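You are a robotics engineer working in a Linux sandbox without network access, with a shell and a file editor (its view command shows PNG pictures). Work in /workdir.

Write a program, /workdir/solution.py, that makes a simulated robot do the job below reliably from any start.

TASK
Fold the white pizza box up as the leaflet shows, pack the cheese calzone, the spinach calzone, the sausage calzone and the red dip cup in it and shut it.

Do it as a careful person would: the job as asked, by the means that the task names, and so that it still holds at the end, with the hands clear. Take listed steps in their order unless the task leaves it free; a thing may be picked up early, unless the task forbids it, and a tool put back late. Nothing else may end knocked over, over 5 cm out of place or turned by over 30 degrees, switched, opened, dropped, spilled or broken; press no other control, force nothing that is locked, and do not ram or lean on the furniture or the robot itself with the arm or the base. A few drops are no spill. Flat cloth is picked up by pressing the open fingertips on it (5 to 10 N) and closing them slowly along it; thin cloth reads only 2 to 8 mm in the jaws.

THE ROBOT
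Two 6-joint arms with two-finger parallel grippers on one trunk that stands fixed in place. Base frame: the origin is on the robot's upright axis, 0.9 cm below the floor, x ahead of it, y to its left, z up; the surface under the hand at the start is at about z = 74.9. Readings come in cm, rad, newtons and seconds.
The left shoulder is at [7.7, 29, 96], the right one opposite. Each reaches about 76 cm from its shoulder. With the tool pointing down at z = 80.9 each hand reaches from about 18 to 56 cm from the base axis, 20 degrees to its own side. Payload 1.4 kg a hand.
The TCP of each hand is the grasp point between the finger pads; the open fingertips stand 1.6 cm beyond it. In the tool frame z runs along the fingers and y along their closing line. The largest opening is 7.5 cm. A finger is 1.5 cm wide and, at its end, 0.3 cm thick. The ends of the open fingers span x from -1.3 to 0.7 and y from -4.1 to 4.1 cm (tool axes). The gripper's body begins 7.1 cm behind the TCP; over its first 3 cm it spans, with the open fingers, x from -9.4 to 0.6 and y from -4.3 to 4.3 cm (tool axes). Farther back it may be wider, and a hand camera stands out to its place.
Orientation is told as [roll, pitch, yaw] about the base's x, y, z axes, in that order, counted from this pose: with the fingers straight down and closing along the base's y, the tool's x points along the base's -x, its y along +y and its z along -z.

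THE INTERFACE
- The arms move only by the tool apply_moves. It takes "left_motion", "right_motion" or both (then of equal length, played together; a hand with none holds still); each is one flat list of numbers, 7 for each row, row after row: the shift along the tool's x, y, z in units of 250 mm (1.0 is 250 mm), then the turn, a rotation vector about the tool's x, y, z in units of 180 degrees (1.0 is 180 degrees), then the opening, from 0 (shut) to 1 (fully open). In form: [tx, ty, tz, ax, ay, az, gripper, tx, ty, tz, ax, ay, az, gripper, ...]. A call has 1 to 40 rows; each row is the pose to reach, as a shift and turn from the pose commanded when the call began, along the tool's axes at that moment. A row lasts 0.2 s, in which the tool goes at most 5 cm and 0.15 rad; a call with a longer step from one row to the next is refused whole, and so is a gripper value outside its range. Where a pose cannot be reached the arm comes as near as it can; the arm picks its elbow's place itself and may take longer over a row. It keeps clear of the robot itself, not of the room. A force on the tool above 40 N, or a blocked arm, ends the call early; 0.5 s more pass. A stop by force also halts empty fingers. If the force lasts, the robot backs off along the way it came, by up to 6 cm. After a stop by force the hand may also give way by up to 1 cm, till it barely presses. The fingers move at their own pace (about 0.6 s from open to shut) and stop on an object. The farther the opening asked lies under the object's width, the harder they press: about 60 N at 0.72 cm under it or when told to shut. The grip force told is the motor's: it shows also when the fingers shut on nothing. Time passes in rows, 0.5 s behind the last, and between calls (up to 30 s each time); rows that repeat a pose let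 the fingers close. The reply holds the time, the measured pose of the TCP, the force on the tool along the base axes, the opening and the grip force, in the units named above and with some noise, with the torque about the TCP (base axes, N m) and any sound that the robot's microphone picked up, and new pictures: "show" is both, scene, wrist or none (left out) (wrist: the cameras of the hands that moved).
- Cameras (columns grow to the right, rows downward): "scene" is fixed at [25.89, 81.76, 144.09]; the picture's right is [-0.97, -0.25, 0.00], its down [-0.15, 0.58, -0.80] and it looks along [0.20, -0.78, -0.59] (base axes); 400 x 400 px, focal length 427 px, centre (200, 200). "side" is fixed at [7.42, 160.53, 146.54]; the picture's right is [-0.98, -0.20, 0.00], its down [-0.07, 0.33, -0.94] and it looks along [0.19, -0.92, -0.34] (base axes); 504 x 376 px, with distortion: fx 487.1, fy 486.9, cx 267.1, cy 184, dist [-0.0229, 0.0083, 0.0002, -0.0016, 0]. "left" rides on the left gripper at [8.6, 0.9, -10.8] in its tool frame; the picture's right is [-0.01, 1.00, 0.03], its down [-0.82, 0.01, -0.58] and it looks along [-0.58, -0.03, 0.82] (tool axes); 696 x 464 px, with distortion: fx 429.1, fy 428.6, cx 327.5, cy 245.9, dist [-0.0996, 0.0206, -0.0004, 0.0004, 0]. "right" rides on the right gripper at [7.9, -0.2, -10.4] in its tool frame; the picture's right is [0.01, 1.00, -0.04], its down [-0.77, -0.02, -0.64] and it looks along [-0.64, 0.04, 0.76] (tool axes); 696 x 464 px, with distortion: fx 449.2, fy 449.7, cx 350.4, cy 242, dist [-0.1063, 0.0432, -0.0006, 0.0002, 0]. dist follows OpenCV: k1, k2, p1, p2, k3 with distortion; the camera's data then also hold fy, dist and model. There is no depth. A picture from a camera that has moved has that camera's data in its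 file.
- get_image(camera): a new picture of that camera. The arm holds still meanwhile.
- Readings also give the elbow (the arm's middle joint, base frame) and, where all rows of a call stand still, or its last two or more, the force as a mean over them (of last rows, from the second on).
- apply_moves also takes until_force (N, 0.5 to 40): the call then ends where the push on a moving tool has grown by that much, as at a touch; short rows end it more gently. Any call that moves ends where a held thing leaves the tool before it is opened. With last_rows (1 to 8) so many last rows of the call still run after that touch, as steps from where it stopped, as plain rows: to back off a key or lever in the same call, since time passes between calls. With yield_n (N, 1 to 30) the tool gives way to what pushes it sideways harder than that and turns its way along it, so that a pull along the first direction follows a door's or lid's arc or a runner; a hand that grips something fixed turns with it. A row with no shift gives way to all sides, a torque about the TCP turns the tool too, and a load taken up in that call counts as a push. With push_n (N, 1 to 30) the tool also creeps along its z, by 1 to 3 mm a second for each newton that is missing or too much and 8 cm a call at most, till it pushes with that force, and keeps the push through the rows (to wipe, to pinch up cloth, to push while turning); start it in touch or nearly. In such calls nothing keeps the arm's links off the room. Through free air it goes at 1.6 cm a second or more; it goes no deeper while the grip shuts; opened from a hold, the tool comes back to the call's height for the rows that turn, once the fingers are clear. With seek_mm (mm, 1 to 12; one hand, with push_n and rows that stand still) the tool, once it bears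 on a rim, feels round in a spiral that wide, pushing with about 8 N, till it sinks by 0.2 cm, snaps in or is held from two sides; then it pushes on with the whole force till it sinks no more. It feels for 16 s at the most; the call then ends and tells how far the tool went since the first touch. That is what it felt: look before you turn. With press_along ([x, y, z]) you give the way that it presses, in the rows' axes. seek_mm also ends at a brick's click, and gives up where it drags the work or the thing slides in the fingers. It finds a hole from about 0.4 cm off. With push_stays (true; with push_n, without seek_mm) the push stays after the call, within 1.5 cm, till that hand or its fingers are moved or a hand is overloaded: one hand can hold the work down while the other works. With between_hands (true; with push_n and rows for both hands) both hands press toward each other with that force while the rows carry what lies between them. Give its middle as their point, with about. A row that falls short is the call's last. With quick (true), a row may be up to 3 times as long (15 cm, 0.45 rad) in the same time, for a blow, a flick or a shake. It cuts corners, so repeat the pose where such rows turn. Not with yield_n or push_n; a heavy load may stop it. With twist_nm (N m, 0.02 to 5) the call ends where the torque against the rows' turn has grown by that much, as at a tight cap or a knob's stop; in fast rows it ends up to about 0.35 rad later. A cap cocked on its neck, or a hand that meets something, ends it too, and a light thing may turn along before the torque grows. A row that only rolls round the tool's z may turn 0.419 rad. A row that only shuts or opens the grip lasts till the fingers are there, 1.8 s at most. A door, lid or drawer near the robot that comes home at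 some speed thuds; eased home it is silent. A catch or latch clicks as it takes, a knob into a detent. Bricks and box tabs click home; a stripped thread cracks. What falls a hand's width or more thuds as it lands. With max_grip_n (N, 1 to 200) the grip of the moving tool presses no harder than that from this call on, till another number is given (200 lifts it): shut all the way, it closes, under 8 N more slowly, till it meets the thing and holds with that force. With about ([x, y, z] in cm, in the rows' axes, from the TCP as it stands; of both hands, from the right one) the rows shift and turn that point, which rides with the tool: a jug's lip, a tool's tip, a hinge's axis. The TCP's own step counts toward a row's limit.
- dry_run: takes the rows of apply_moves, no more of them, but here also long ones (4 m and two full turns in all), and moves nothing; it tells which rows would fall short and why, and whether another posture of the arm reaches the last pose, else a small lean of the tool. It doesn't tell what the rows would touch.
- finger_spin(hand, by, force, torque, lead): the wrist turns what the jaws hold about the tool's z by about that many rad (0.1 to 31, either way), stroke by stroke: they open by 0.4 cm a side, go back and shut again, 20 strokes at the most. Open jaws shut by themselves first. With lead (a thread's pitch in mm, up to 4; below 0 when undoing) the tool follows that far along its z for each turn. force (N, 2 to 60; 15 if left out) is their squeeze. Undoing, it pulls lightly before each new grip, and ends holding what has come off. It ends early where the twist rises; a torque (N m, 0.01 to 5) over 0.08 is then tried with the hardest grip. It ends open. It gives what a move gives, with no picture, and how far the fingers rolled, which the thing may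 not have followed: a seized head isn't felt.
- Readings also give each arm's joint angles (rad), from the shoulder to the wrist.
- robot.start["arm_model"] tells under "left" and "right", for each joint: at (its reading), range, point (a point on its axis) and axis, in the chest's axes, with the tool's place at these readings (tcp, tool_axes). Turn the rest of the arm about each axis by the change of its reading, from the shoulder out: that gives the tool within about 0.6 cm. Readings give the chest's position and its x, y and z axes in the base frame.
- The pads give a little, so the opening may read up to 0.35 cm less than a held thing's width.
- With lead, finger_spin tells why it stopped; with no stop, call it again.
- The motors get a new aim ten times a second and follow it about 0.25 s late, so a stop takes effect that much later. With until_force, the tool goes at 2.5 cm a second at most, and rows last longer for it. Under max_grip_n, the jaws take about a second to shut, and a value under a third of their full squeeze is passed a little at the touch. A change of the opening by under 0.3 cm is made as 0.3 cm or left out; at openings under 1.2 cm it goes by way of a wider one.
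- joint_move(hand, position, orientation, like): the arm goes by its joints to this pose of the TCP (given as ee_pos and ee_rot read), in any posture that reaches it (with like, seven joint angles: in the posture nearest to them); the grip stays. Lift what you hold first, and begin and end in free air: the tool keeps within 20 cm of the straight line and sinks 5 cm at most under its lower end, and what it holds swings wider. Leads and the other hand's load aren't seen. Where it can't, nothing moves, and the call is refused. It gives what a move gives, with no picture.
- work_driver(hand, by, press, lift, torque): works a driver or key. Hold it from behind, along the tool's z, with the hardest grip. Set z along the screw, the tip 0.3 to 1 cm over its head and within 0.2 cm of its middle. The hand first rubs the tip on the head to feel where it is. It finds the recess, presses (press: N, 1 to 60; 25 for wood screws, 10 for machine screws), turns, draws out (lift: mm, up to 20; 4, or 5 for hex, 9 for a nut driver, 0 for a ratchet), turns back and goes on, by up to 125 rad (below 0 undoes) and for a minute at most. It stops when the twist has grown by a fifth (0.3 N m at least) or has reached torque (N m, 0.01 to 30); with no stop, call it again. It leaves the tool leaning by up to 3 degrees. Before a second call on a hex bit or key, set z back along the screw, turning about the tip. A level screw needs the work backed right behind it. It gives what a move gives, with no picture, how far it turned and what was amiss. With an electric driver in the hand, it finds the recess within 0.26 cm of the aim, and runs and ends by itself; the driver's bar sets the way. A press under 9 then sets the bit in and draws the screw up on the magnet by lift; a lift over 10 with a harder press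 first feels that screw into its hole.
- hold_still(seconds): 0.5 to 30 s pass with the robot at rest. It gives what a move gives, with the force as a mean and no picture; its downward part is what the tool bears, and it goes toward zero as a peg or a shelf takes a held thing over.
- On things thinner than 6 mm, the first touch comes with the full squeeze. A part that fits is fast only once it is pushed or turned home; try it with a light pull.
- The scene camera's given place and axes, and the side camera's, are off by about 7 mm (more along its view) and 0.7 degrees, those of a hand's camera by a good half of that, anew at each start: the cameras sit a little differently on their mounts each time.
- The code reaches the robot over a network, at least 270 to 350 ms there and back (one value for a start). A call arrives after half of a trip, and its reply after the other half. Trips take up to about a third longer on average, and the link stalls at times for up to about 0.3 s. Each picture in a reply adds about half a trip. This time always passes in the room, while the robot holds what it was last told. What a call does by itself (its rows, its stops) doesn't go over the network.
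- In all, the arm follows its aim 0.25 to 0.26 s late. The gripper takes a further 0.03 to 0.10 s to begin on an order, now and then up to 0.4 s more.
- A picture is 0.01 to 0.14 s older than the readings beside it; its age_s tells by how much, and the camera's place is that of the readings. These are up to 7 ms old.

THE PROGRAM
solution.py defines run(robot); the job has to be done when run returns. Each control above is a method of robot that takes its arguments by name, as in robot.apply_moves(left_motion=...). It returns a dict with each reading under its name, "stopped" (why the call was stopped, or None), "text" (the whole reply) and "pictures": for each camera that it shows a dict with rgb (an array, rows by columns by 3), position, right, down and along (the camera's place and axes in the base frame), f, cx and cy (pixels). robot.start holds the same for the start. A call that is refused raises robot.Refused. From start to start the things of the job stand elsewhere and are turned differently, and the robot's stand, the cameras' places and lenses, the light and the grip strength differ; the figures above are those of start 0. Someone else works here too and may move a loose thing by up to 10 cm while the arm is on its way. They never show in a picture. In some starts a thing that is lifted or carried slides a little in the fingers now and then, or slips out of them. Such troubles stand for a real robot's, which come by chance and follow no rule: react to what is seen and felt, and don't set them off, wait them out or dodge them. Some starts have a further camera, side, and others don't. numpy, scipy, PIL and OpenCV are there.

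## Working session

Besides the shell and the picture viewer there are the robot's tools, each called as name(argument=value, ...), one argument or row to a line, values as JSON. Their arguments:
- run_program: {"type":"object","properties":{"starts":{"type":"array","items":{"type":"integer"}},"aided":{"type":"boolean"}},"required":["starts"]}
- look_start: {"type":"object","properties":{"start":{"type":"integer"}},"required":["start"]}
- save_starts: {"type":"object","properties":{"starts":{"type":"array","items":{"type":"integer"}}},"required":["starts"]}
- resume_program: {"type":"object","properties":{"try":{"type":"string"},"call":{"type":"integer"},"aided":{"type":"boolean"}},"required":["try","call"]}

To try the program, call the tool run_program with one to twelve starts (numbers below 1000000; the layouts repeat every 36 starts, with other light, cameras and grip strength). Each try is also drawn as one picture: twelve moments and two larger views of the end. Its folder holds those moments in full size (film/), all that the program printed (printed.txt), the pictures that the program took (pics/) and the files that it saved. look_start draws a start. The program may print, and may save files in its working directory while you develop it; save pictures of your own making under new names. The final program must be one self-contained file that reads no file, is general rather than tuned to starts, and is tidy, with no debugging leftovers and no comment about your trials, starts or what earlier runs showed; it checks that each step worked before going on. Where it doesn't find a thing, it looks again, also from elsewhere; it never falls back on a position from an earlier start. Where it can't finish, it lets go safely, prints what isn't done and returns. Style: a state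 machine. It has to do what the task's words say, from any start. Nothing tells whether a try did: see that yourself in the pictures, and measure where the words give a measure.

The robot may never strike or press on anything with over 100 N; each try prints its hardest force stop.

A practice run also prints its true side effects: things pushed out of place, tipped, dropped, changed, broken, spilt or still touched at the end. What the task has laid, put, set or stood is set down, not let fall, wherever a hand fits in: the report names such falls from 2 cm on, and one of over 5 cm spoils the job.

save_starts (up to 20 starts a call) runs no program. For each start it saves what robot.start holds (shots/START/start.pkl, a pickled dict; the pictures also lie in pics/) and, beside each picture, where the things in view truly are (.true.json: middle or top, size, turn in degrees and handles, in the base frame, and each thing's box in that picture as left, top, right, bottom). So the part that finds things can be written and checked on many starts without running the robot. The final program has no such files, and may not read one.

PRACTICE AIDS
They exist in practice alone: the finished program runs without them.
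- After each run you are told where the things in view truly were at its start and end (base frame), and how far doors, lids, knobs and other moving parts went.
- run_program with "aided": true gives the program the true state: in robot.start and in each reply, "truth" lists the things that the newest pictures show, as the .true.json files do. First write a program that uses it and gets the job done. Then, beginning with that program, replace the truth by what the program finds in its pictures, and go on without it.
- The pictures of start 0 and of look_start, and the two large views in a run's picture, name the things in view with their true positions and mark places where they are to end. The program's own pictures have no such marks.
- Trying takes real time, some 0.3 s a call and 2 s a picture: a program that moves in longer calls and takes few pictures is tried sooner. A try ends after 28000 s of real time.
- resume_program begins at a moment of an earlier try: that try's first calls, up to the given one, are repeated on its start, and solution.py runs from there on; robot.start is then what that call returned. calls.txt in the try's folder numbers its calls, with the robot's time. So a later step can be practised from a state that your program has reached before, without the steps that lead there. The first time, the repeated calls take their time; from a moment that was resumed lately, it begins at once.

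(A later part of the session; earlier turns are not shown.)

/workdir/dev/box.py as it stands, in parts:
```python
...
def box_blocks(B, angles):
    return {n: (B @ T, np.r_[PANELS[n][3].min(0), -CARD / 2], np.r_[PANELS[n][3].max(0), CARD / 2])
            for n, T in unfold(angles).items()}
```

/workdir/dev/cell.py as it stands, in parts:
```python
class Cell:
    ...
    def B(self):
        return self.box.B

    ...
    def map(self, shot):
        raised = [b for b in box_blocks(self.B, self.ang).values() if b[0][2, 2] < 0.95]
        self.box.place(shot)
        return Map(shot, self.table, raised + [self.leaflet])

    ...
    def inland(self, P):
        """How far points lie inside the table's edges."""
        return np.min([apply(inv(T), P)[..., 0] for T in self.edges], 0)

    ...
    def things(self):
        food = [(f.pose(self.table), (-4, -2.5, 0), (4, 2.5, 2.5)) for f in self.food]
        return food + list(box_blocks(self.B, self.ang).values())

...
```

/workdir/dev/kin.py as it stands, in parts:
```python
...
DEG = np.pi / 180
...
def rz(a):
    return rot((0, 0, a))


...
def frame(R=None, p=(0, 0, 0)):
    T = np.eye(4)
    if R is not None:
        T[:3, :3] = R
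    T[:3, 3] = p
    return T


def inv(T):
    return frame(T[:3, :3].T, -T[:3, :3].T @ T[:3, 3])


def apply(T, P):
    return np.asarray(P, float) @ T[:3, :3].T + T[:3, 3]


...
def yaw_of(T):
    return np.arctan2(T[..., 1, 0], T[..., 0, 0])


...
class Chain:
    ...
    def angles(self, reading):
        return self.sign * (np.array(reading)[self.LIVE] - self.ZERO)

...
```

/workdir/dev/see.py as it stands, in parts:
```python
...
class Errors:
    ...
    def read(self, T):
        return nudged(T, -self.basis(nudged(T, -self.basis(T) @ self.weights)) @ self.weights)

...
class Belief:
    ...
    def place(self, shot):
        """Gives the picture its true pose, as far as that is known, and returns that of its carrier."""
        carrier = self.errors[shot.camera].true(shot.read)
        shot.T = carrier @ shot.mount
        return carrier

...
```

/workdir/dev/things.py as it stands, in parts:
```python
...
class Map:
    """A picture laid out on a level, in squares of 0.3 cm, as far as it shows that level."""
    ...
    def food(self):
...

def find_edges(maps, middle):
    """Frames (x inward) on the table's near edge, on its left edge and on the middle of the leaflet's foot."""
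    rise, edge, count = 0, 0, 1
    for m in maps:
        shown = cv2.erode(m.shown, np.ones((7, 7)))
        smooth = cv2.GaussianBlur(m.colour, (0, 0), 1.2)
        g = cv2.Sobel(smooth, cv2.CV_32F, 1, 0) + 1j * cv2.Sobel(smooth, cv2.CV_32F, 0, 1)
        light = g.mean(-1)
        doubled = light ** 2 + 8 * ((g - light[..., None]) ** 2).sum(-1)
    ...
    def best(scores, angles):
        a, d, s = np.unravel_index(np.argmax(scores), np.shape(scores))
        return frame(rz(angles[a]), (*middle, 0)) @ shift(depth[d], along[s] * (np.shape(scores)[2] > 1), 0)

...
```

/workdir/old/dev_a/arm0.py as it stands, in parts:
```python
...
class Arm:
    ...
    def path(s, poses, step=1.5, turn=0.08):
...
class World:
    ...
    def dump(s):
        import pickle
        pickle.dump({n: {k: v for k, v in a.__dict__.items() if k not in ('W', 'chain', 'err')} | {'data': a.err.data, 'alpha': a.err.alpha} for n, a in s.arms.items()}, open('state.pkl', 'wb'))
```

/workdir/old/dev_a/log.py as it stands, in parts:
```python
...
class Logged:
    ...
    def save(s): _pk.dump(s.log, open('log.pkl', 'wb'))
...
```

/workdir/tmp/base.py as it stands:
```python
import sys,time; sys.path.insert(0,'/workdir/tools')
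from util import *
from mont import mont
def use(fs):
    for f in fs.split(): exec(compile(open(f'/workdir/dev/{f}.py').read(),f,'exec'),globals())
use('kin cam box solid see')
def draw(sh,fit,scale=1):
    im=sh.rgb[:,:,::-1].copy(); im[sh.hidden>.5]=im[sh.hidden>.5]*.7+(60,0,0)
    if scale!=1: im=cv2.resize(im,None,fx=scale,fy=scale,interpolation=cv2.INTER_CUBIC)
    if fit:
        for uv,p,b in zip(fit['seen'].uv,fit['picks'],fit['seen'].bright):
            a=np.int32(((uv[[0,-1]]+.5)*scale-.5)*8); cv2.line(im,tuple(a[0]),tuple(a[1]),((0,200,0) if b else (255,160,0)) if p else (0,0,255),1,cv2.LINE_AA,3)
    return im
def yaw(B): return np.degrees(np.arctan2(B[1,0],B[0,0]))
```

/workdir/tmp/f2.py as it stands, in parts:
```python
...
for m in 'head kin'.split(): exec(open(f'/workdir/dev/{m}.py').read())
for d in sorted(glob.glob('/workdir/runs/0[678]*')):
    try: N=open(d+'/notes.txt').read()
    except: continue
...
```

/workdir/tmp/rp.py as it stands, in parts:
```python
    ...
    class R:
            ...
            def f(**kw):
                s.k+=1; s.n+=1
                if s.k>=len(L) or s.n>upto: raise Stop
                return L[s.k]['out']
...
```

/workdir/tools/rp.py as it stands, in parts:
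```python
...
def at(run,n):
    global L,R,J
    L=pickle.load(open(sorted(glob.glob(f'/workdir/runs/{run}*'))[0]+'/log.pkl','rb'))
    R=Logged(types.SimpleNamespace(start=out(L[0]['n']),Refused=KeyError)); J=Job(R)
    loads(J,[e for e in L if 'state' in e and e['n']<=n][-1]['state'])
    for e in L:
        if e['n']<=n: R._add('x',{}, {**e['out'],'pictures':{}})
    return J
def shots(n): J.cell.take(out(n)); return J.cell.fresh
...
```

resume_program(
  try="082_start15",
  call=565,
  aided=true,
)

```text
start 15: the program ran to its end; ended at 1920 s after 39 calls; force stops 0; side effects: none; picture: runs/084_start15/film.png
truly, at the start (base frame, cm): white pizza box middle [43.3, 8.7, 73.8], turned -155.0 degrees; cheese calzone middle [51.0, 50.4, 74.6], turned 96.0 degrees; white pizza box inside top [43.4, 8.6, 73.9], turned -155.0 degrees; spinach calzone middle [46.3, -35.0, 74.6], turned -2.0 degrees; sausage calzone middle [41.3, 47.8, 74.6], turned -18.0 degrees; red dip cup middle [28.8, -19.1, 74.9], turned 60.0 degrees; white pizza box right side middle [31.7, 3.3, 73.8], turned to 0.0 degrees (shut 90.0, open 0.0); white pizza box inner wall middle [35.2, 26.2, 73.8], turned to 0.0 degrees (shut 90.0, open 0.0); white pizza box wall top middle [36.4, 23.5, 73.8], turned to -0.0 degrees (shut 90.0, open 0.0); white pizza box right back ear middle [37.3, -8.7, 73.8], turned to 0.0 degrees (shut 90.0, open 0.0); white pizza box front wall middle [37.7, 20.8, 73.8], turned to -0.0 degrees (shut 90.0, open 0.0); white pizza box right front ear middle [26.1, 15.3, 73.8], turned to -0.0 degrees (shut 90.0, open 0.0); white pizza box left front ear middle [49.3, 26.1, 73.8], turned to -0.0 degrees (shut 90.0, open 0.0); white pizza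 box back wall middle [49.0, -3.4, 73.8], turned to -0.0 degrees (shut 90.0, open 0.0); white pizza box right lid wing middle [43.8, -20.3, 73.8], turned to 0.0 degrees (shut 90.0, open 0.0); white pizza box left side middle [54.9, 14.1, 73.8], turned to 0.0 degrees (shut 90.0, open 0.0)
truly, at the end (base frame, cm): white pizza box middle [42.6, 13.9, 73.8], turned 180.0 degrees; cheese calzone middle [37.6, 17.5, 74.9], turned -93.0 degrees; white pizza box inside top [42.6, 13.7, 73.9], turned 180.0 degrees; spinach calzone middle [47.6, 12.4, 74.9], turned 69.0 degrees; sausage calzone middle [39.1, 7.9, 74.9], turned 0.0 degrees; red dip cup middle [46.8, 18.8, 75.2], turned -153.0 degrees; white pizza box right front ear middle [35.4, 24.2, 76.4], turned to 89.6 degrees (shut 90.0, open 0.0); white pizza box wall top middle [42.6, 24.2, 79.1], turned to 89.0 degrees (shut 90.0, open 0.0); white pizza box front wall middle [42.6, 24.6, 76.4], turned to 89.5 degrees (shut 90.0, open 0.0); white pizza box inner wall middle [42.6, 23.9, 76.5], turned to 90.3 degrees (shut 90.0, open 0.0); white pizza box lid flap middle [42.6, 23.4, 76.4], turned to 86.2 degrees (shut 90.0, open 0.0); white pizza box right side middle [32.4, 13.9, 76.4], turned to 89.5 degrees (shut 90.0, open 0.0); white pizza box left front ear middle [49.9, 24.2, 76.4], turned to 89.6 degrees (shut 90.0, open 0.0); white pizza box right lid wing middle [32.9, 13.5, 76.7], turned to 89.6 degrees (shut 90.0, open 0.0); white pizza box lid middle [42.6, 13.2, 78.8], turned to 93.6 degrees (shut 90.0, open 0.0); white pizza box left lid wing middle [52.2, 13.5, 76.7], turned to 92.3 degrees (shut 90.0, open 0.0)
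truly, parts that move: white pizza box right side turns from 90 (shut) to 0 (open) degrees: 0 at the start, 0 to 160.1 on the way, 89.5 at the end; white pizza box inner wall turns from 90 (shut) to 0 (open) degrees: 0 at the start, 0 to 125.7 on the way, 90.3 at the end; white pizza box wall top turns from 90 (shut) to 0 (open) degrees: -0 at the start, -0 to 90.7 on the way, 89 at the end; white pizza box right back ear turns from 90 (shut) to 0 (open) degrees: 0 at the start, -74.6 to 166.9 on the way, 89.5 at the end; white pizza box front wall turns from 90 (shut) to 0 (open) degrees: -0 at the start, -0.1 to 90.6 on the way, 89.5 at the end; white pizza box right front ear turns from 90 (shut) to 0 (open) degrees: -0 at the start, -74.6 to 156.5 on the way, 89.6 at the end; white pizza box left front ear turns from 90 (shut) to 0 (open) degrees: -0 at the start, -63.8 to 152.8 on the way, 89.6 at the end; white pizza box back wall turns from 90 (shut) to 0 (open) degrees: -0 at the start, -0.2 to 89.7 on the way, 87.7 at the end
[604] END CHECK faults 0 cpu 13
```

```bash
cd /workdir; ./ln 083 'Rake|Carry|FAULT|END|ERROR' 170 | sed 's/  */ /g'; ./ln 084 . 220
```

```text
== 083_start10
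[27] 19 Rake sau [75. 36.] l(180,6,1.5,58,180,270) v0.88 true [75. 35.] -80.0 [68. 35.] -81.0
[34] 27 Rake sau [68. 35.] l(140,17,1.5,42,180,60) v1.20 true [68. 35.] -81.0 [54. 46.] -56.0
[34] END SIDES faults 0 cpu 13
== 083_start28
[26] 18 Rake che [ 66. -24.] r(260,11,1.5,51,210,330) v0.91 true [ 66. -24.] 93.0 [ 64. -35.] 88.0
[34] 26 Rake che [ 64. -35.] r(200,17,1.5,42,180,60) v1.42 true [ 64. -35.] 88.0 [ 50. -42.] 132.0
[42] 34 Rake sau [22. 43.] l(320,6,1.5,30,30,90) v1.05 true [22. 43.] 126.0 [27. 39.] 126.0
[42] END SIDES faults 0 cpu 14
== 083_start3
[21] 19 Rake spi [75. 29.] l(100,6,1.5,51,180,90) v0.86 true [76. 29.] -4.0 [76. 29.] -4.0
[29] 21 Rake spi [76. 30.] l(180,17,-0.8,58,180,270) v0.57 true [76. 29.] -4.0 [57. 30.] -3.0
[29] END SIDES faults 0 cpu 13
== 083_start30
[29] 18 Rake spi [75. 46.] l(180,17,-0.8,58,210,120) v0.83 true [74. 46.] 108.0 [72. 46.] 107.0
[37] 29 Rake spi [72. 46.] l(160,11,0.3,58,180,270) v1.01 true [72. 46.] 107.0 [61. 50.] 106.0
[46] 37 Rake spi [61. 49.] l(200,6,1.5,51,210,90) v1.04 true [61. 50.] 106.0 [54. 47.] 106.0
[46] END SIDES faults 0 cpu 14
== 083_start33
[20] 19 Rake sau [ 21. -38.] r(300,17,1.5,51,30,270) v1.65 true [ 21. -38.] 55.0 [ 21. -38.] 55.0
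[28] 20 Rake sau [ 20. -39.] r(280,17,1.5,42,0,270) v1.53 true [ 21. -38.] 55.0 [ 25. -56.] 54.0
[39] 28 Rake che [72. 28.] l(160,17,0.3,58,180,90) v1.29 true [72. 28.] -65.0 [55. 34.] -62.0
[39] END SIDES faults 0 cpu 13
== 083_start8
[117] END SIDES faults 0 cpu 28
== 084_start15
[599]   MISREAD be+=90(100)
[599] 565 ShutLid lid r(20,-1,-4,13) l(-10,1) v0.84 ^94 back=88(87) lid=94(92) flap=86(82) w+=90(93) w-=92(93) be+=90(90) be-=90(85) | 43.2 14.0 181 e-0.6,-0.1,-1
[603]   MISREAD be+=90(98)
[604] CHECK [43.4 13.5 73.9] 180 ([42.6, 13.9, 73.8], 180.0) inland 21.0 ca[40.  9.] ca[38. 18.] ca[48. 11.] cu[48. 20.] back=88(87) lid=94(94)
[604] END CHECK faults 0 cpu 13
```

```bash
cd /workdir; ls runs/084_start15 runs/084_start15/film | tr '\n' ' '; python3 -c "
from PIL import Image
i=Image.open('runs/084_start15/film.png'); print(i.size); w,h=i.size
i.crop((0,int(h*0.58),w,h)).resize((1000,int(1000*h*0.42/w))).save('tmp/a.png')"; ./ln 083_start8 . 200 | head -5
```

```text
runs/084_start15: calls.txt cases.pkl film film.png log.pkl notes.txt pics printed.txt solution.py  runs/084_start15/film: 00_0s.png 01_60s.png 02_100s.png 03_171s.png 04_281s.png 05_457s.png 06_633s.png 07_870s.png 08_1091s.png 09_1350s.png 10_1583s.png 11_1920s.png (1280, 1000)
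== 083_start8
[20] SURVEY [29.   5.5 75.1] 176 ([29.1, 5.8, 75.0], 176.0) inland 6.0 ca[61. 15.] ca[ 41. -56.] [-0.   0.1 -0.5] [ 0.2 -0.  -0.1]
[32] FIND_FOOD [29.   5.5 75.1] 176 ([29.1, 5.8, 75.0], 176.0) inland 6.0 ca[61. 15.] ca[ 41. -56.]
[43] FIND_FOOD [29.   5.5 75.1] 176 ([29.1, 5.8, 75.0], 176.0) inland 6.0 ca[61. 15.] ca[ 41. -56.]
[55] FIND_FOOD [29.   5.5 75.1] 176 ([29.1, 5.8, 75.0], 176.0) inland 6.0 ca[61. 15.] ca[ 41. -56.]
```

View /workdir/tmp/a.png

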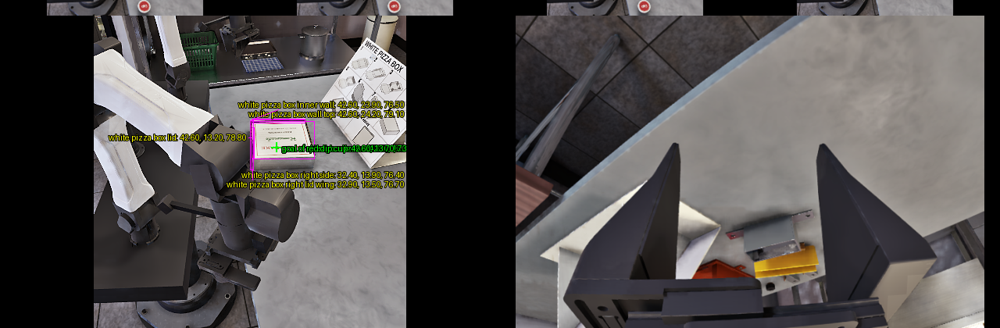

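```bash
cd /workdir; cat tools/rp.py tools/ci.py; cat dev/see.py dev/cam.py
```

```text
"""replay helpers: J=at(RUN,n) gives the job with the state saved at or before n; shots(n) pictures of call n"""
import pickle,glob,sys,types
for m in 'head kin cam box solid see things arm cell plan folds lid pack job dev'.split(): exec(open(f'/workdir/dev/{m}.py').read())
def out(n):
    o=dict(L[n-L[0]['n']]['out']) if L[1]['n']==L[0]['n']+1 else dict(next(e for e in L if e['n']==n)['out'])
    o['pictures']={c:{**p,'rgb':cv2.imdecode(p['png'],1)[:,:,::-1].copy()} for c,p in o['pictures'].items()}; return o
def at(run,n):
    global L,R,J
    L=pickle.load(open(sorted(glob.glob(f'/workdir/runs/{run}*'))[0]+'/log.pkl','rb'))
    R=Logged(types.SimpleNamespace(start=out(L[0]['n']),Refused=KeyError)); J=Job(R)
    loads(J,[e for e in L if 'state' in e and e['n']<=n][-1]['state'])
    for e in L:
        if e['n']<=n: R._add('x',{}, {**e['out'],'pictures':{}})
    return J
def shots(n): J.cell.take(out(n)); return J.cell.fresh
def draw(shot,fit):
    im=shot.rgb[:,:,::-1].copy()
    for uv,p in zip(fit['seen'].uv,fit['picks']):
        for q in uv[::2]: cv2.circle(im,tuple(int(round(v)) for v in q),1,(0,200,0) if p else (0,0,255),-1)
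    return im
"""test cases for the measuring: ALL, cell_of(case) -> (cell, shots)"""
import pickle,glob,sys,types,time
for m in 'head kin cam box solid see things arm cell'.split(): exec(open(f'/workdir/dev/{m}.py').read())
def short(n): return n.replace('front ear','fe').replace('back ear','be').replace('side','s').replace('wing','w')
ALL=[]
for f in sorted(glob.glob('/workdir/runs/'+GLOB+'*/cases.pkl')):
    am,C=pickle.load(open(f,'rb'))
    for c in C: c['am']=am; c['id']=f.split('/')[-2].replace('_start','.')[1:]+':'+str(c['n'])
    ALL+=C
def cell_of(case):
    c=Cell.__new__(Cell); E={'scene':Errors(),**{h:Errors(Chain(h,case['am'][h])) for h in SIDE}}
    for n in E: E[n].weights=case['weights'][n].copy()
    c.box=Belief(E); c.box.__dict__.update(copy.deepcopy(case['box'])); S=[]; c.edges=case['edges']; c.leaflet=case['leaflet']
    c.food=[Food.__new__(Food) for _ in case['food']]
    for f,v in zip(c.food,case['food']): f.__dict__.update(v)
    for d in case['shots']:
        s=Shot.__new__(Shot); s.__dict__.update(copy.deepcopy(d)); s.rgb=cv2.imdecode(d['png'],1)[:,:,::-1].copy(); s.hidden=cv2.imdecode(d['hidden'],0).astype(np.float32)
        s.grey=cv2.cvtColor(s.rgb,cv2.COLOR_RGB2GRAY).astype(np.float32); s.light=np.log(cv2.GaussianBlur(s.grey,(0,0),0.7)+40); s.warmth=np.log(cv2.GaussianBlur(s.rgb+np.float32(30),(0,0),0.7))@np.float32([1,0,-1]); S.append(s)
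    c.fresh=S; return c,S
def find(i,k=0): return [c for c in ALL if c['id']==i][k]
def draw(shot,fit):
    im=shot.rgb[:,:,::-1].copy()
    if fit:
      for uv,p in zip(fit['seen'].uv,fit['picks']):
        for q in uv[::2]: cv2.circle(im,tuple(int(round(v)) for v in q),1,(0,200,0) if p else (0,0,255),-1)
    return im
def sheet(ims,cols,name='/workdir/tmp/a.png',w=696,h=464,scale=1):
    ims=[cv2.copyMakeBorder(i,0,h-i.shape[0],0,w-i.shape[1],0) for i in ims]; ims+=[ims[0]*0]*(-len(ims)%cols)
    cv2.imwrite(name,cv2.resize(np.vstack([np.hstack(ims[k:k+cols]) for k in range(0,len(ims),cols)]),None,fx=scale,fy=scale,interpolation=cv2.INTER_AREA))
def zoom(im,shot,B):
    if shot.camera!='scene': return im
    u,v=shot.project(apply(B,(0,3,0))); M=np.array([[2.6,0,348-2.6*u],[0,2.6,232-2.6*v]]); return cv2.warpAffine(im,M,(696,464),flags=cv2.INTER_CUBIC)
NAMES = list(PANELS)


def _pieces():
    """Short pieces of the blank's edges: panel number, sample points and outward normal."""
    out = []
    for k, outline in [(k, PANELS[n][3]) for k, n in enumerate(NAMES)] + [(0, slot[::-1]) for slot in SLOTS]:
        for a, b in zip(outline, np.roll(outline, -1, 0)):
            length = np.linalg.norm(b - a)
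            if length > 1.2:
                t = np.r_[b - a, 0] / length
                along = np.linspace(0.3, length - 0.3, 7 * int(length / 3.8 + 1)).reshape(-1, 7, 1)
                out += [(k, np.r_[a, 0] + t * s, cross(t, Z)) for s in along]
    return [np.array(v) for v in zip(*out)]


def _partner(k, point):
    """Number of the panel that joins this one at a point of its outline, or its own on a cut edge."""
    for name, (parent, *_) in PANELS.items():
        if parent and NAMES[k] in (name, parent) and abs(apply(inv(crease(name)), point)[0]) < 0.01:
            return NAMES.index(name) + NAMES.index(parent) - k
    return k


OWNER, EDGE, OUTWARD = _pieces()
PARTNER = np.array([_partner(k, piece[3]) for k, piece in zip(OWNER, EDGE)])
CUT = PARTNER == OWNER


def panel_poses(angles):
    return np.array(list(unfold(angles).values()))


def first_hit(U, eye, rays):
    """Number of the panel that each ray meets first (or -1), and after how many of its lengths."""
    best, which = np.full(len(rays), np.inf), np.full(len(rays), -1)
    for k, T in enumerate(U):
        e, d = apply(inv(T), eye), rays @ T[:3, :3]
        t = (np.sign(e[2]) * CARD / 2 - e[2]) / (d[:, 2] + 1e-12)
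        near = np.nonzero((t > 0) & (t < best))[0]
        near = near[within(PANELS[NAMES[k]][3], e + t[near, None] * d[near])]
        best[near], which[near] = t[near], k
    return which, best


class Outline:
    """The edges of the box that a camera should see from the pose C (box frame)."""

    def __init__(self, shot, C, angles):
        U, eye = panel_poses(angles), C[:3, 3]
        facing = np.sign(np.einsum("ki,ki->k", eye - U[:, :3, 3], U[:, :3, 2]))
        faces = U[:, :3, 2] * facing[:, None]
        local = EDGE + (facing[OWNER] * CARD / 2)[:, None, None] * Z
        R = U[OWNER, :3, :3]
        P = np.einsum("kij,knj->kni", R, local) + U[OWNER, None, :3, 3]
        uv = shot.project(P, C)
        run = uv[:, -1] - uv[:, 0]
        length = np.linalg.norm(run, axis=1) + 1e-9
        normal = run[:, ::-1] * (1, -1) / length[:, None]
        outward, sight = np.einsum("kij,kj->ki", R, OUTWARD), P[:, 3] - eye
        normal *= np.sign(((shot.project(P[:, 3] + 0.1 * outward, C) - uv[:, 3]) * normal).sum(1))[:, None]
        distance = np.linalg.norm(sight, axis=1)
        # A cut edge that faces the camera shows its flutes as a brown band, this many pixels off the face's edge.
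        band = ((shot.project(P[:, 3] - faces[OWNER] * CARD / 2, C) - uv[:, 3]) * normal).sum(1)
        band *= CUT & ((outward * sight).sum(1) < 0) & (np.abs(band) > 0.7) & (P[:, 3, 2] > 1)
        probes = np.clip(uv[:, ::3] + np.multiply.outer((-2.5, 2.5), normal)[:, :, None], -50, shot.size + 50)
        (own, behind), depth = (v.reshape(2, -1, 3) for v in first_hit(U, eye, shot.rays(probes, C)))
        faced = (own == OWNER[:, None]).all(1)
        alike = ((behind >= 0) & (np.einsum("kni,ki->kn", faces[behind], faces[OWNER]) > 0.8)).any(1)
        bare = (depth > (P[:, ::3] - eye) @ C[:3, 2] - 0.5).all((0, 2))
        keep = (((faced & ~alike) | (bare & (band != 0))) & (length > 5)
                & (shot.inside(uv, 4) & (sample(shot.hidden, uv) < 0.5)).all(1))
        self.owner, self.local, self.points, self.cut = OWNER[keep], local[keep, 3], P[keep], CUT[keep]
        self.uv, self.normal, self.band, self.faced = uv[keep], normal[keep], band[keep], faced[keep]
        self.joint = (~CUT & (behind == PARTNER[:, None]).any(1))[keep]
        self.bright = ((behind < 0).all(1) & (faces[OWNER, 2] > 0.85))[keep]
        self.noise = np.hypot(0.5, np.where(self.bright, 0.05, 0.14) * shot.K[0, 0] / distance[keep])

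    def responses(self, shot, reach):
        """The step in brightness and the strength of a brown band across each piece, from -reach to reach pixels."""
        s = np.arange(-reach - 18, reach + 19)
        uv = np.linspace(self.uv[:, :-1], self.uv[:, 1:], 3, endpoint=False, axis=2).reshape(-1, 18, 1, 2)
        S = (uv + self.normal[:, None, None] * s[:, None]).reshape(-1, len(s), 2)
        light, warmth, shown = (v.reshape(-1, 6, 3, len(s)).mean(2) for v in (
            sample(shot.light, S), sample(shot.warmth, S), shot.inside(S) & (sample(shot.hidden, S) < 0.5)))

        def at(v, offset):
            return np.take_along_axis(v, np.arange(18, len(s) - 18) + np.reshape(offset, (-1, 1, 1)), 2)

        shown = at(shown, 0) == 1
        d = np.sort((at(light, -2) + at(light, -1) - at(light, 1) - at(light, 2)) * shown / 2, 1)
        falling, rising = d[:, 1:3].mean(1), -d[:, 3:5].mean(1)
        wide = np.minimum(np.abs(self.band) + 2.5, 18).astype(int)
        brown = (at(warmth, 0) - np.maximum(at(warmth, -wide), at(warmth, wide))) * shown
        return (np.where(self.bright[:, None], falling, np.maximum(falling, rising)),
                brown.reshape(len(brown), 3, 2, -1).mean(2).min(1))

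    def candidates(self, shot, reach):
        """For each piece, the offsets of the edges found near it and their odds against chance."""
        found = []
        for step, brown, bright, band, faced in zip(*self.responses(shot, reach), self.bright, self.band, self.faced):
            kinds = [(step, 0, *((0.14, 400) if bright else (0.08, 80)))] * int(faced and abs(band) < 1.5)
            kinds += [(brown, band, np.clip(0.06 * abs(band), 0.05, 0.2), 3000)] * int(band != 0)
            offsets, odds = [], []
            for d, off, full, best in kinds:
                k = 1 + np.nonzero((d[1:-1] > np.maximum(d[:-2], full / 4 if off else 0.02)) & (d[1:-1] >= d[2:]))[0]
                offsets.append(k - reach - off + 0.5 * (d[k - 1] - d[k + 1]) / (d[k - 1] - 2 * d[k] + d[k + 1]))
                odds.append(best * np.minimum(d[k] / full, 1) ** 2)
            found.append((np.concatenate(offsets), np.concatenate(odds)))
        return found


def match(J, noise, candidates, mean, P, beam=40):
    """Picks at most one candidate for each piece so that all agree. Gives estimate, covariance, evidence, picks."""
    x, P, score, picks = mean[None], P[None], np.zeros(1), np.zeros((1, len(J)), bool)
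    for k in sorted(range(len(J)), key=lambda k: (-candidates[k][1].max(initial=0), k * 0.618 % 1)):
        offset, odds = candidates[k]
        gain = P @ J[k]
        var = gain @ J[k] + noise[k] ** 2
        miss = offset - (x @ J[k])[:, None]
        gains = np.log(odds) - (miss ** 2 / var[:, None] + np.log(2 * np.pi * var)[:, None]) / 2
        table = score[:, None] + np.c_[gains, np.where((gains.max(1, initial=0) > 0) & (var < 2 * noise[k] ** 2), -99, 0)]
        h, c = np.unravel_index(np.argsort(-table, None)[:beam], table.shape)
        used = c < len(offset)
        K = gain[h] * (used / var[h])[:, None]
        x = x[h] + K * np.c_[miss, np.zeros(len(x))][h, c, None]
        P, score, picks = P[h] - K[:, :, None] * gain[h, None], table[h, c], picks[h]
        picks[:, k] = used
    return x[0], P[0], score[0], picks[0]


def nudged(T, twist):
    return frame(rot(twist[3:6]) @ T[:3, :3], T[:3, 3] + twist[:3])


def fit_box(shot, B, carrier, angles, doubt, S):
    """Fits the box to a picture: a small move of the camera's carrier (covariance S) and changes of the angles."""
    mount, free = inv(carrier) @ shot.T, [n for n in NAMES if doubt[n] > 0]
    prior = np.diag(np.r_[np.zeros(6), [doubt[n] ** 2 for n in free]])
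    prior[:6, :6] = S
    small = np.r_[[1e-2] * 3, [1e-4] * 3, [1e-2] * len(free)]

    def state(x):
        return inv(B) @ nudged(carrier, x) @ mount, {**angles, **{n: angles[n] + d for n, d in zip(free, x[6:])}}

    x, P = np.zeros(len(prior)), prior
    for _ in range(3):
        seen = Outline(shot, *state(x))
        if len(seen.uv) < 2:
            return None

        def offsets(x):
            C, a = state(x)
            T = panel_poses(a)[seen.owner]
            return (shot.project(np.einsum("kij,kj->ki", T[:, :3, :3], seen.local) + T[:, :3, 3], C) * seen.normal).sum(1)

        J = (np.array([offsets(x + d) for d in np.diag(small)]) - offsets(x)).T / small
        reach = int(np.clip(3 * np.sqrt(np.einsum("ki,ij,kj->k", J, P + 0.1 * prior, J).max()) + 5, 8, 130))
        candidates = seen.candidates(shot, reach)
        step, P, evidence, picks = match(J, seen.noise, candidates, -x, prior)
        x = x + step
        if np.abs(J @ step).max() < 2:
            break
    due = np.where(np.abs(seen.band) > 1.5, 4.0, np.where(seen.bright | (np.abs(seen.band) > 1), 2.0, 0.7))
    each = [(np.log(odds / (2.5 * noise)) - ((offsets - at) / noise) ** 2 / 2).max(initial=-least)
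            for (offsets, odds), at, noise, least in zip(candidates, J @ step, seen.noise, due)]
    support = dict(zip(NAMES, np.bincount(seen.owner, each * seen.cut, len(NAMES))))
    # A crease between two faces in sight shows at any angle, so it is no evidence for one.
    evidence -= due @ ~picks + seen.joint @ np.array(each)
    return dict(move=x[:6], cov=P[:6, :6], angles=state(x)[1], doubt=dict(zip(free, np.sqrt(np.diag(P)[6:]))),
                evidence=evidence, share=(due @ picks + 4) / (due.sum() + 4), support=support, seen=seen, picks=picks)


class Errors:
    """How a true pose differs from the one read: linear in weights that the filter learns."""

    WAVES = np.random.default_rng(1).normal(size=(12, 12)) * np.r_[[1 / 22] * 3, [0.6] * 9]

    def __init__(self, chain=None):
        self.chain = chain
        self.weights = np.zeros(21 + 12 * len(self.WAVES) if chain else 6)

    def basis(self, T):
        if not self.chain:
            return np.diag([0.8] * 3 + [0.011] * 3)
        J, R, none = self.chain.jacobian(self.chain.ik(T)[0]), T[:3, :3], np.zeros((3, 3))
        phase = self.WAVES @ np.r_[T[:3, 3], R.ravel()]
        waves = np.r_[np.cos(phase), np.sin(phase)] / np.sqrt(len(phase))
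        return np.hstack([np.r_[0 * J[:3], J[3:]] * 0.04, J * 0.008, np.r_[R, none] * 0.3, np.r_[np.eye(3), none] * 0.4,
                          np.r_[none, R] * 0.01, np.kron(waves, np.diag([0.25] * 3 + [0.007] * 3))])

    def true(self, T):
        return nudged(T, self.basis(T) @ self.weights)

    def read(self, T):
        return nudged(T, -self.basis(nudged(T, -self.basis(T) @ self.weights)) @ self.weights)

    def roughly_read(self, T, q):
        """As read, for many poses with their joint angles, by the largest terms alone."""
        turn = 0.04 * self.weights[:6] @ self.chain.joints(q)[1]
        out = shift(*-0.4 * self.weights[15:18]) @ T
        out[..., :3, :3] = Rot.from_rotvec(-turn.reshape(-1, 3)).as_matrix().reshape(*turn.shape, 3) @ T[..., :3, :3]
        return out


class Belief:
    """The box's place and crease angles, and the errors of the arms and the scene camera (a Kalman filter)."""

    SLACK = np.diag([0.07] * 3 + [0.003] * 3) ** 2

    def __init__(self, errors):
        self.errors = errors
        ends = np.cumsum([4] + [len(e.weights) for e in errors.values()])
        self.part = {n: slice(a, b) for n, a, b in zip(errors, ends, ends[1:])}
        self.P = np.eye(ends[-1])
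        self.B = shift(41, 7, 74.3)
        self.angles, self.doubt = dict.fromkeys(NAMES, 0.0), dict.fromkeys(NAMES, 0.0)

    @property
    def latched(self):
        return self.angles["rim"] == LATCHED["rim"]

    def assume(self, guess=()):
        """Takes the crease angles as roughly known, but for those of flat panels and of a latched front."""
        self.angles.update(guess)
        self.doubt = {n: 0.0 if a == 0 or self.latched and n in LATCHED else 4.5 for n, a in self.angles.items()}

    def loosen(self, cm, degrees):
        self.P[[0, 1, 3], [0, 1, 3]] += np.square([cm, cm, degrees * DEG])

    def link(self, camera, read):
        """How the state moves the camera's carrier against the box."""
        H = np.zeros((6, len(self.P)))
        H[:3, :3], H[:, 3] = -np.eye(3), -np.r_[cross(Z, read[:3, 3] - self.B[:3, 3]), Z]
        H[:, self.part[camera]] = self.errors[camera].basis(read)
        return H, H @ self.P @ H.T + self.SLACK * (0.01 if camera == "scene" else 1)

    def fit(self, shot):
        S = self.link(shot.camera, shot.read)[1]
        return fit_box(shot, self.B, self.place(shot), self.angles, self.doubt, S)

    def place(self, shot):
        """Gives the picture its true pose, as far as that is known, and returns that of its carrier."""
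        carrier = self.errors[shot.camera].true(shot.read)
        shot.T = carrier @ shot.mount
        return carrier

    def study(self, shot):
        """Learns from a picture if it agrees. Gives its evidence and verdict: 1 agrees, -1 doesn't, 0 shows nothing."""
        fit = self.fit(shot)
        if not fit:
            return 0.0, 0
        verdict = -1 if fit["share"] <= 0.6 else int(fit["evidence"] > 12)
        if verdict > 0:
            self.learn(shot, fit)
        return fit["evidence"], verdict

    def learn(self, shot, fit):
        H, S = self.link(shot.camera, shot.read)
        K = np.linalg.solve(S, H @ self.P).T
        self.correct(K @ fit["move"], K @ (S - fit["cov"]) @ K.T)
        self.angles.update(fit["angles"])
        self.doubt.update({n: max(d, 1.5) for n, d in fit["doubt"].items()})
        self.place(shot)

    def correct(self, change, gain):
        self.P -= (gain + gain.T) / 2
        self.B = frame(rz(change[3]) @ self.B[:3, :3], self.B[:3, 3] + change[:3])
        for name, e in self.errors.items():
            e.weights = e.weights + change[self.part[name]]


def search_box(shot, B, angles, span, turn):
    """The box's most likely poses within span (cm) and turn (degrees) of B, by its edges in a distant picture."""
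    gx, gy = (cv2.Sobel(shot.light, cv2.CV_32F, *d) / 8 * (shot.hidden < 0.5) for d in ((1, 0), (0, 1)))
    size, way = np.minimum(np.hypot(gx, gy) / 0.05, 1), np.arctan2(-gy, -gx)
    maps = [size * (np.cos(way - k * np.pi / 8) > 0.94) for k in range(16)]
    cm = shot.K[0, 0] / np.linalg.norm(shot.T[:3, 3] - B[:3, 3])
    maps = np.array([cv2.GaussianBlur(cv2.dilate(m, np.ones((int(1.2 * cm) + 1,) * 2)), (0, 0), 0.4 * cm) for m in maps])
    maps = np.concatenate([maps - maps.mean(0), 0.6 * (np.maximum(maps, np.roll(maps, 8, 0)) - 2 * maps.mean(0))])
    maps[:, [0, -1]] = maps[:, :, [0, -1]] = 0
    grid = np.arange(-span, span + 0.1, 1.25)
    moves = np.array([(x, y, 0) for x in grid for y in grid])
    bare = copy.copy(shot)
    bare.hidden, bare.inside = 0 * shot.hidden, lambda uv, margin: True
    found = []
    for a in np.arange(-turn, turn + 0.1, 3):
        T = B @ frame(rz(a * DEG))
        seen = Outline(bare, inv(T) @ shot.T, angles)
        uv = shot.project(apply(T, seen.points[:, ::3]) + moves[:, None, None])
        run = (uv[:, :, 2] - uv[:, :, 0]) @ (1, 1j)
        normal = run * (seen.normal @ (1, 1j)) / ((seen.uv[:, -1] - seen.uv[:, 0]) @ (1, 1j))
        u, v = np.moveaxis(np.clip(np.rint(uv[:, :, 1]), 0, shot.size - 1).astype(int), -1, 0)
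        score = maps[np.rint(np.angle(normal) * 8 / np.pi).astype(int) % 16 + 16 * ~seen.bright, v, u] @ seen.faced
        found.append((score.max(), shift(*moves[score.argmax()]) @ T))
    peaks = [f for k, f in enumerate(found) if f[0] == max(g[0] for g in found[max(k - 2, 0):k + 3])]
    return [T for _, T in sorted(peaks, key=lambda f: -f[0])[:4]]


def find_tip(shot, grey, place):
    """Pixel of a dark fingertip that is expected at this place of the tool frame, or None."""
    near, ahead = shot.pixels(apply(inv(shot.mount), [place, place + (0.4, 0, 0.6)]))
    d = unit(ahead - near)
    n = np.array([-d[1], d[0]])
    a, b = np.meshgrid(np.arange(-60, 40, 0.5), np.arange(-45, 45, 0.5), indexing="ij")
    g = sample(grey, near + a[..., None] * d + b[..., None] * n)
    dark, bright = np.percentile(g[:10], 12), np.percentile(g[-60:], 30)
    if bright < dark + 50:
        return None
    mask = cv2.morphologyEx((g < (dark + bright) / 2).astype(np.uint8), cv2.MORPH_OPEN, np.ones((5, 5), np.uint8))
    labels = cv2.connectedComponents(mask)[1]
    if not labels[0].any():
        return None
    mask = labels == np.bincount(labels[0][labels[0] > 0]).argmax()
    top = np.nonzero(mask.any(1))[0].max()
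    if not 8 < top < 190 or mask[top - 8].sum() > 34:
        return None
    return near + (a[top, 0] + 0.25) * d + b[top - 4][mask[top - 4]].mean() * n


def tool_offset(shots):
    """Where the open fingers stand against where the camera's data put them, from several pictures, or None."""
    shot, grey = shots[0], np.max([s.grey for s in shots], 0)
    tips = np.array([(0.7, 3.85, 1.35), (0.7, -3.85, 1.35)])
    found = [find_tip(shot, grey, p) for p in tips]
    if found[0] is None or found[1] is None:
        return None
    fit = least_squares(lambda x: (shot.pixels(apply(inv(shot.mount), tips + x)) - found).ravel(), np.zeros(3))
    return shift(*fit.x) if np.abs(fit.fun).max() < 3.5 else None
class Shot:
    """A picture with its lens and the camera's pose (columns: right, down, along)."""

    def __init__(self, pic, camera, read=None):
        self.rgb = np.ascontiguousarray(pic["rgb"])
        self.K = np.array([[pic["f"], 0, pic["cx"] - 0.5], [0, pic.get("fy", pic["f"]), pic["cy"] - 0.5], [0, 0, 1]])
        self.dist = np.array(pic.get("dist", np.zeros(5)), float)
        u, _, vt = np.linalg.svd(np.array([pic["right"], pic["down"], pic["along"]], float).T)
        self.T = frame(u @ vt, pic["position"])
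        self.size = np.array(self.rgb.shape[1::-1])
        self.grey = cv2.cvtColor(self.rgb, cv2.COLOR_RGB2GRAY).astype(np.float32)
        self.light = np.log(cv2.GaussianBlur(self.grey, (0, 0), 0.7) + 40)
        self.warmth = np.log(cv2.GaussianBlur(self.rgb + np.float32(30), (0, 0), 0.7)) @ np.float32([1, 0, -1])
        self.hidden = np.zeros_like(self.grey)
        self.camera, self.read = camera, self.T if read is None else read
        self.mount = inv(self.read) @ self.T

    def hide(self, spheres, margin):
        """Marks what these spheres cover."""
        C = apply(inv(self.T), spheres[:, :3])
        for (u, v), c, r in zip(self.pixels(C), C, spheres[:, 3] + margin):
            if c[2] > r + 2 and np.hypot(*c[:2]) < 1.25 * c[2] + r:
                cv2.circle(self.hidden, (int(u), int(v)), int(self.K[0, 0] * r * np.linalg.norm(c) / c[2] ** 2), 1, -1)

    def hide_block(self, T, low, high):
        P = apply(T, np.stack(np.meshgrid(*np.linspace(low, high, 6).T), -1).reshape(-1, 3))
        uv = self.project(P)
        uv = uv[(np.abs(uv - self.size / 2) < 1.3 * self.K[0, 0]).all(1)]
        if len(uv) > 2:
            cv2.fillConvexPoly(self.hidden, cv2.convexHull(uv.astype(np.int32)), 1)

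    def pixels(self, C):
        """Pixels of points given in the camera's own frame; far outside for what is out of view."""
        z = np.maximum(C[..., 2], 1e-3)
        x, y = C[..., 0] / z, C[..., 1] / z
        k1, k2, p1, p2, k3 = self.dist
        r = np.minimum(x * x + y * y, 1.6)
        s = 1 + r * (k1 + r * (k2 + r * k3))
        u = x * s + 2 * p1 * x * y + p2 * (r + 2 * x * x)
        v = y * s + p1 * (r + 2 * y * y) + 2 * p2 * x * y
        uv = np.stack([self.K[0, 0] * u + self.K[0, 2], self.K[1, 1] * v + self.K[1, 2]], -1)
        return np.where(C[..., 2:] > 0.5, np.clip(uv, -9e3, 9e3), -9e3)

    def project(self, P, T=None):
        return self.pixels(apply(inv(self.T if T is None else T), P))

    def rays(self, uv, T=None):
        xy = cv2.undistortPoints(np.asarray(uv, float).reshape(-1, 1, 2), self.K, self.dist)[:, 0]
        return np.c_[xy, np.ones(len(xy))] @ (self.T if T is None else T)[:3, :3].T

    def on_level(self, uv, z, T=None):
        T = self.T if T is None else T
        d = self.rays(uv, T)
        return T[:3, 3] + d * ((z - T[2, 3]) / np.minimum(d[:, 2], -1e-3))[:, None]

    def inside(self, uv, margin=2):
        return ((uv > margin) & (uv < self.size - 1 - margin)).all(-1)


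def sample(image, uv):
    uv = np.asarray(uv, np.float32)
    return cv2.remap(image, uv[..., 0], uv[..., 1], cv2.INTER_LINEAR, borderMode=cv2.BORDER_REPLICATE)
```

```bash
cd /workdir; cat > tmp/f4.py <<'E'
exec(open('/workdir/tools/rp.py').read())
J=at('083_start8',20); c=J.cell
print([ (T[:2,3].round(1), round(yaw_of(T)/DEG)) for T in c.edges], c.inland(np.array([[23.6,37.2,0],[15.9,-52.3,0]])))
ims=[]; acc=0; cnt=0
for n in range(21,33):
    for s in shots(n):
        m=c.map(s); print(n,s.camera,[(f.kind,f.place.round(),round(f.score,2)) for f in m.food()], m.at(m.shown,np.array([[23.6,37.2],[15.9,-52.3]])))
        acc=acc+(np.exp(m.colour)-15)*m.shown[...,None]; cnt=cnt+m.shown
cv2.imwrite('tmp/a.png',np.rot90((acc/np.maximum(cnt,1)[...,None])[::-1,:,::-1]).astype(np.uint8))
E
python3 tmp/f4.py
```

```text
[(array([23.1,  6. ]), -4), (array([32. , 42.9]), -95)] [-1.91740412 -2.57157853]
22 left [('calzone', array([60., 16.]), np.float32(0.95)), ('calzone', array([23., 37.]), np.float32(0.78))] [1. 0.]
23 left [('calzone', array([61., 15.]), np.float32(0.93))] [0. 0.]
24 left [] [0. 0.]
25 left [('calzone', array([23., 37.]), np.float32(0.77))] [1. 0.]
27 right [('calzone', array([60., 14.]), np.float32(0.87))] [0. 0.]
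28 right [] [0. 0.]
29 right [('calzone', array([ 40., -57.]), np.float32(0.9))] [0. 0.]
30 right [('calzone', array([ 40., -57.]), np.float32(0.91)), ('cup', array([ 16., -53.]), np.float32(0.72))] [0. 1.]
32 scene [('calzone', array([23., 37.]), np.float32(0.76))] [1. 0.]
```

View /workdir/tmp/a.png

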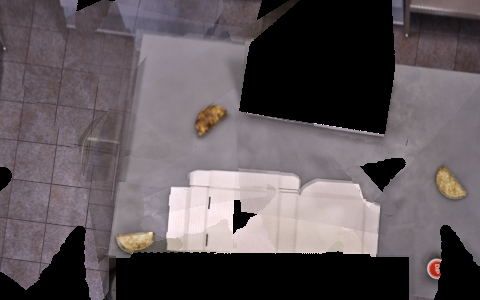

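```bash
cd /workdir; cat > tmp/f5.py <<'E'
exec(open('/workdir/tools/rp.py').read())
import os
src=open('/workdir/dev/things.py').read(); src=src[src.index('def find_edges'):].replace("        return frame(rz(angles[a])","        SC.append(np.max(scores))\n        return frame(rz(angles[a])"); exec(src)
seen=set(); OUT={}
for d in sorted(glob.glob('/workdir/runs/0[678]*'))[::-1]:
    r=d.split('/')[-1]; lay=int(r.split('start')[1])%36
    if lay in seen or lay%2!=int(sys.argv[1]) or not os.path.exists(d+'/notes.txt') or not os.path.exists(d+'/log.pkl'): continue
    m=re.search(r'\[(\d+)\] SURVEY',open(d+'/notes.txt').read())
    if not m: continue
    try: J=at(r+'/../'+r,int(m[1]))
    except Exception as e: continue
    c=J.cell; S=[s for n in range(int(m[1])+1) for s in shots(n)]; S=S[:12]
    blank = [(T, low - 0.8, high + 0.8) for T, low, high in box_blocks(c.B, c.ang).values()]
    SC=[]; M=[Map(s,c.table,blank) for s in S]; E=find_edges(M,c.B[:2,3]); seen.add(lay); c.edges=E[:2]
    print(lay,r,'near',round(apply(inv(E[0]),c.B[:3,3])[0]),round(yaw_of(E[0])/DEG),'left',round(apply(inv(E[1]),c.B[:3,3])[0]),np.round(SC,1),'food',round(min(c.inland(np.array(t['centre'])) for t in R.food.values())),flush=True)
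    acc=sum((np.exp(m.colour)-15)*m.shown[...,None] for m in M)/np.maximum(sum(m.shown for m in M),1)[...,None]
    for m in M: m.colour=m.colour.astype(np.float16); m.shown=m.shown.astype(bool)
    pickle.dump((M,c.B,acc.astype(np.uint8),R.food),open(f'/workdir/tmp/edge{lay}.pkl','wb'))
E
sed -i "s#sorted(glob.glob(f'/workdir/runs/{run}\*'))\[0\]#sorted(glob.glob(f'/workdir/runs/{run}*'))[0]#" tools/rp.py
(OMP_NUM_THREADS=1 python3 tmp/f5.py 0 > tmp/o0.txt 2>&1 & OMP_NUM_THREADS=1 python3 tmp/f5.py 1 > tmp/o1.txt 2>&1; wait); sort -n tmp/o0.txt tmp/o1.txt | sed 's/  */ /g'; df -h /workdir | tail -1
```

```text
1 082_start1 near 20 -5 left 40 [57.1 62.5 0.6] food 5
2 075_start2 near 15 2 left 45 [66.6 50.9 0.5] food 6
3 083_start3 near 17 -11 left 47 [46.3 54.2 0.6] food 8
4 076_start4 near 17 7 left 48 [104.4 40.2 0.6] food 10
5 082_start5 near 16 6 left 40 [32.5 41.7 0.6] food 10
7 081_start7 near 20 14 left 51 [60.4 72. 0.6] food 9
8 083_start8 near 6 -4 left 37 [12.4 44.6 0.5] food -3
9 082_start9 near 27 0 left 49 [88.2 37.9 0.4] food 6
10 083_start10 near 23 -13 left 42 [36.6 44.9 0.4] food 9
11 076_start11 near 14 6 left 39 [32.3 51.3 0.6] food 8
12 082_start12 near 13 -13 left 49 [51.4 59.5 0.3] food 12
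13 080_start13 near 17 14 left 60 [42.1 31.4 0.2] food 8
15 082_start15 near 21 10 left 54 [82.7 69.8 0.6] food 1
18 075_start18 near 18 2 left 40 [86.9 49.4 0.6] food 5
20 077_start20 near 13 14 left 62 [40.1 20.4 0.1] food 14
22 082_start22 near 19 4 left 40 [88.4 63.8 0.5] food 4
25 070_start25 near 13 5 left 47 [45.4 62.5 0.2] food 11
26 081_start26 near 21 7 left 45 [121.6 75.6 0.2] food 7
28 083_start28 near 16 10 left 46 [77.9 55.9 0.6] food 5
29 076_start29 near 15 2 left 47 [55.1 65.6 0.5] food 12
30 083_start30 near 16 10 left 44 [72.4 52.9 0.6] food 9
33 083_start33 near 19 -33 left 52 [48.1 57.5 0.5] food 6
/dev/vda        252G  8.8G   73G  11% /
```

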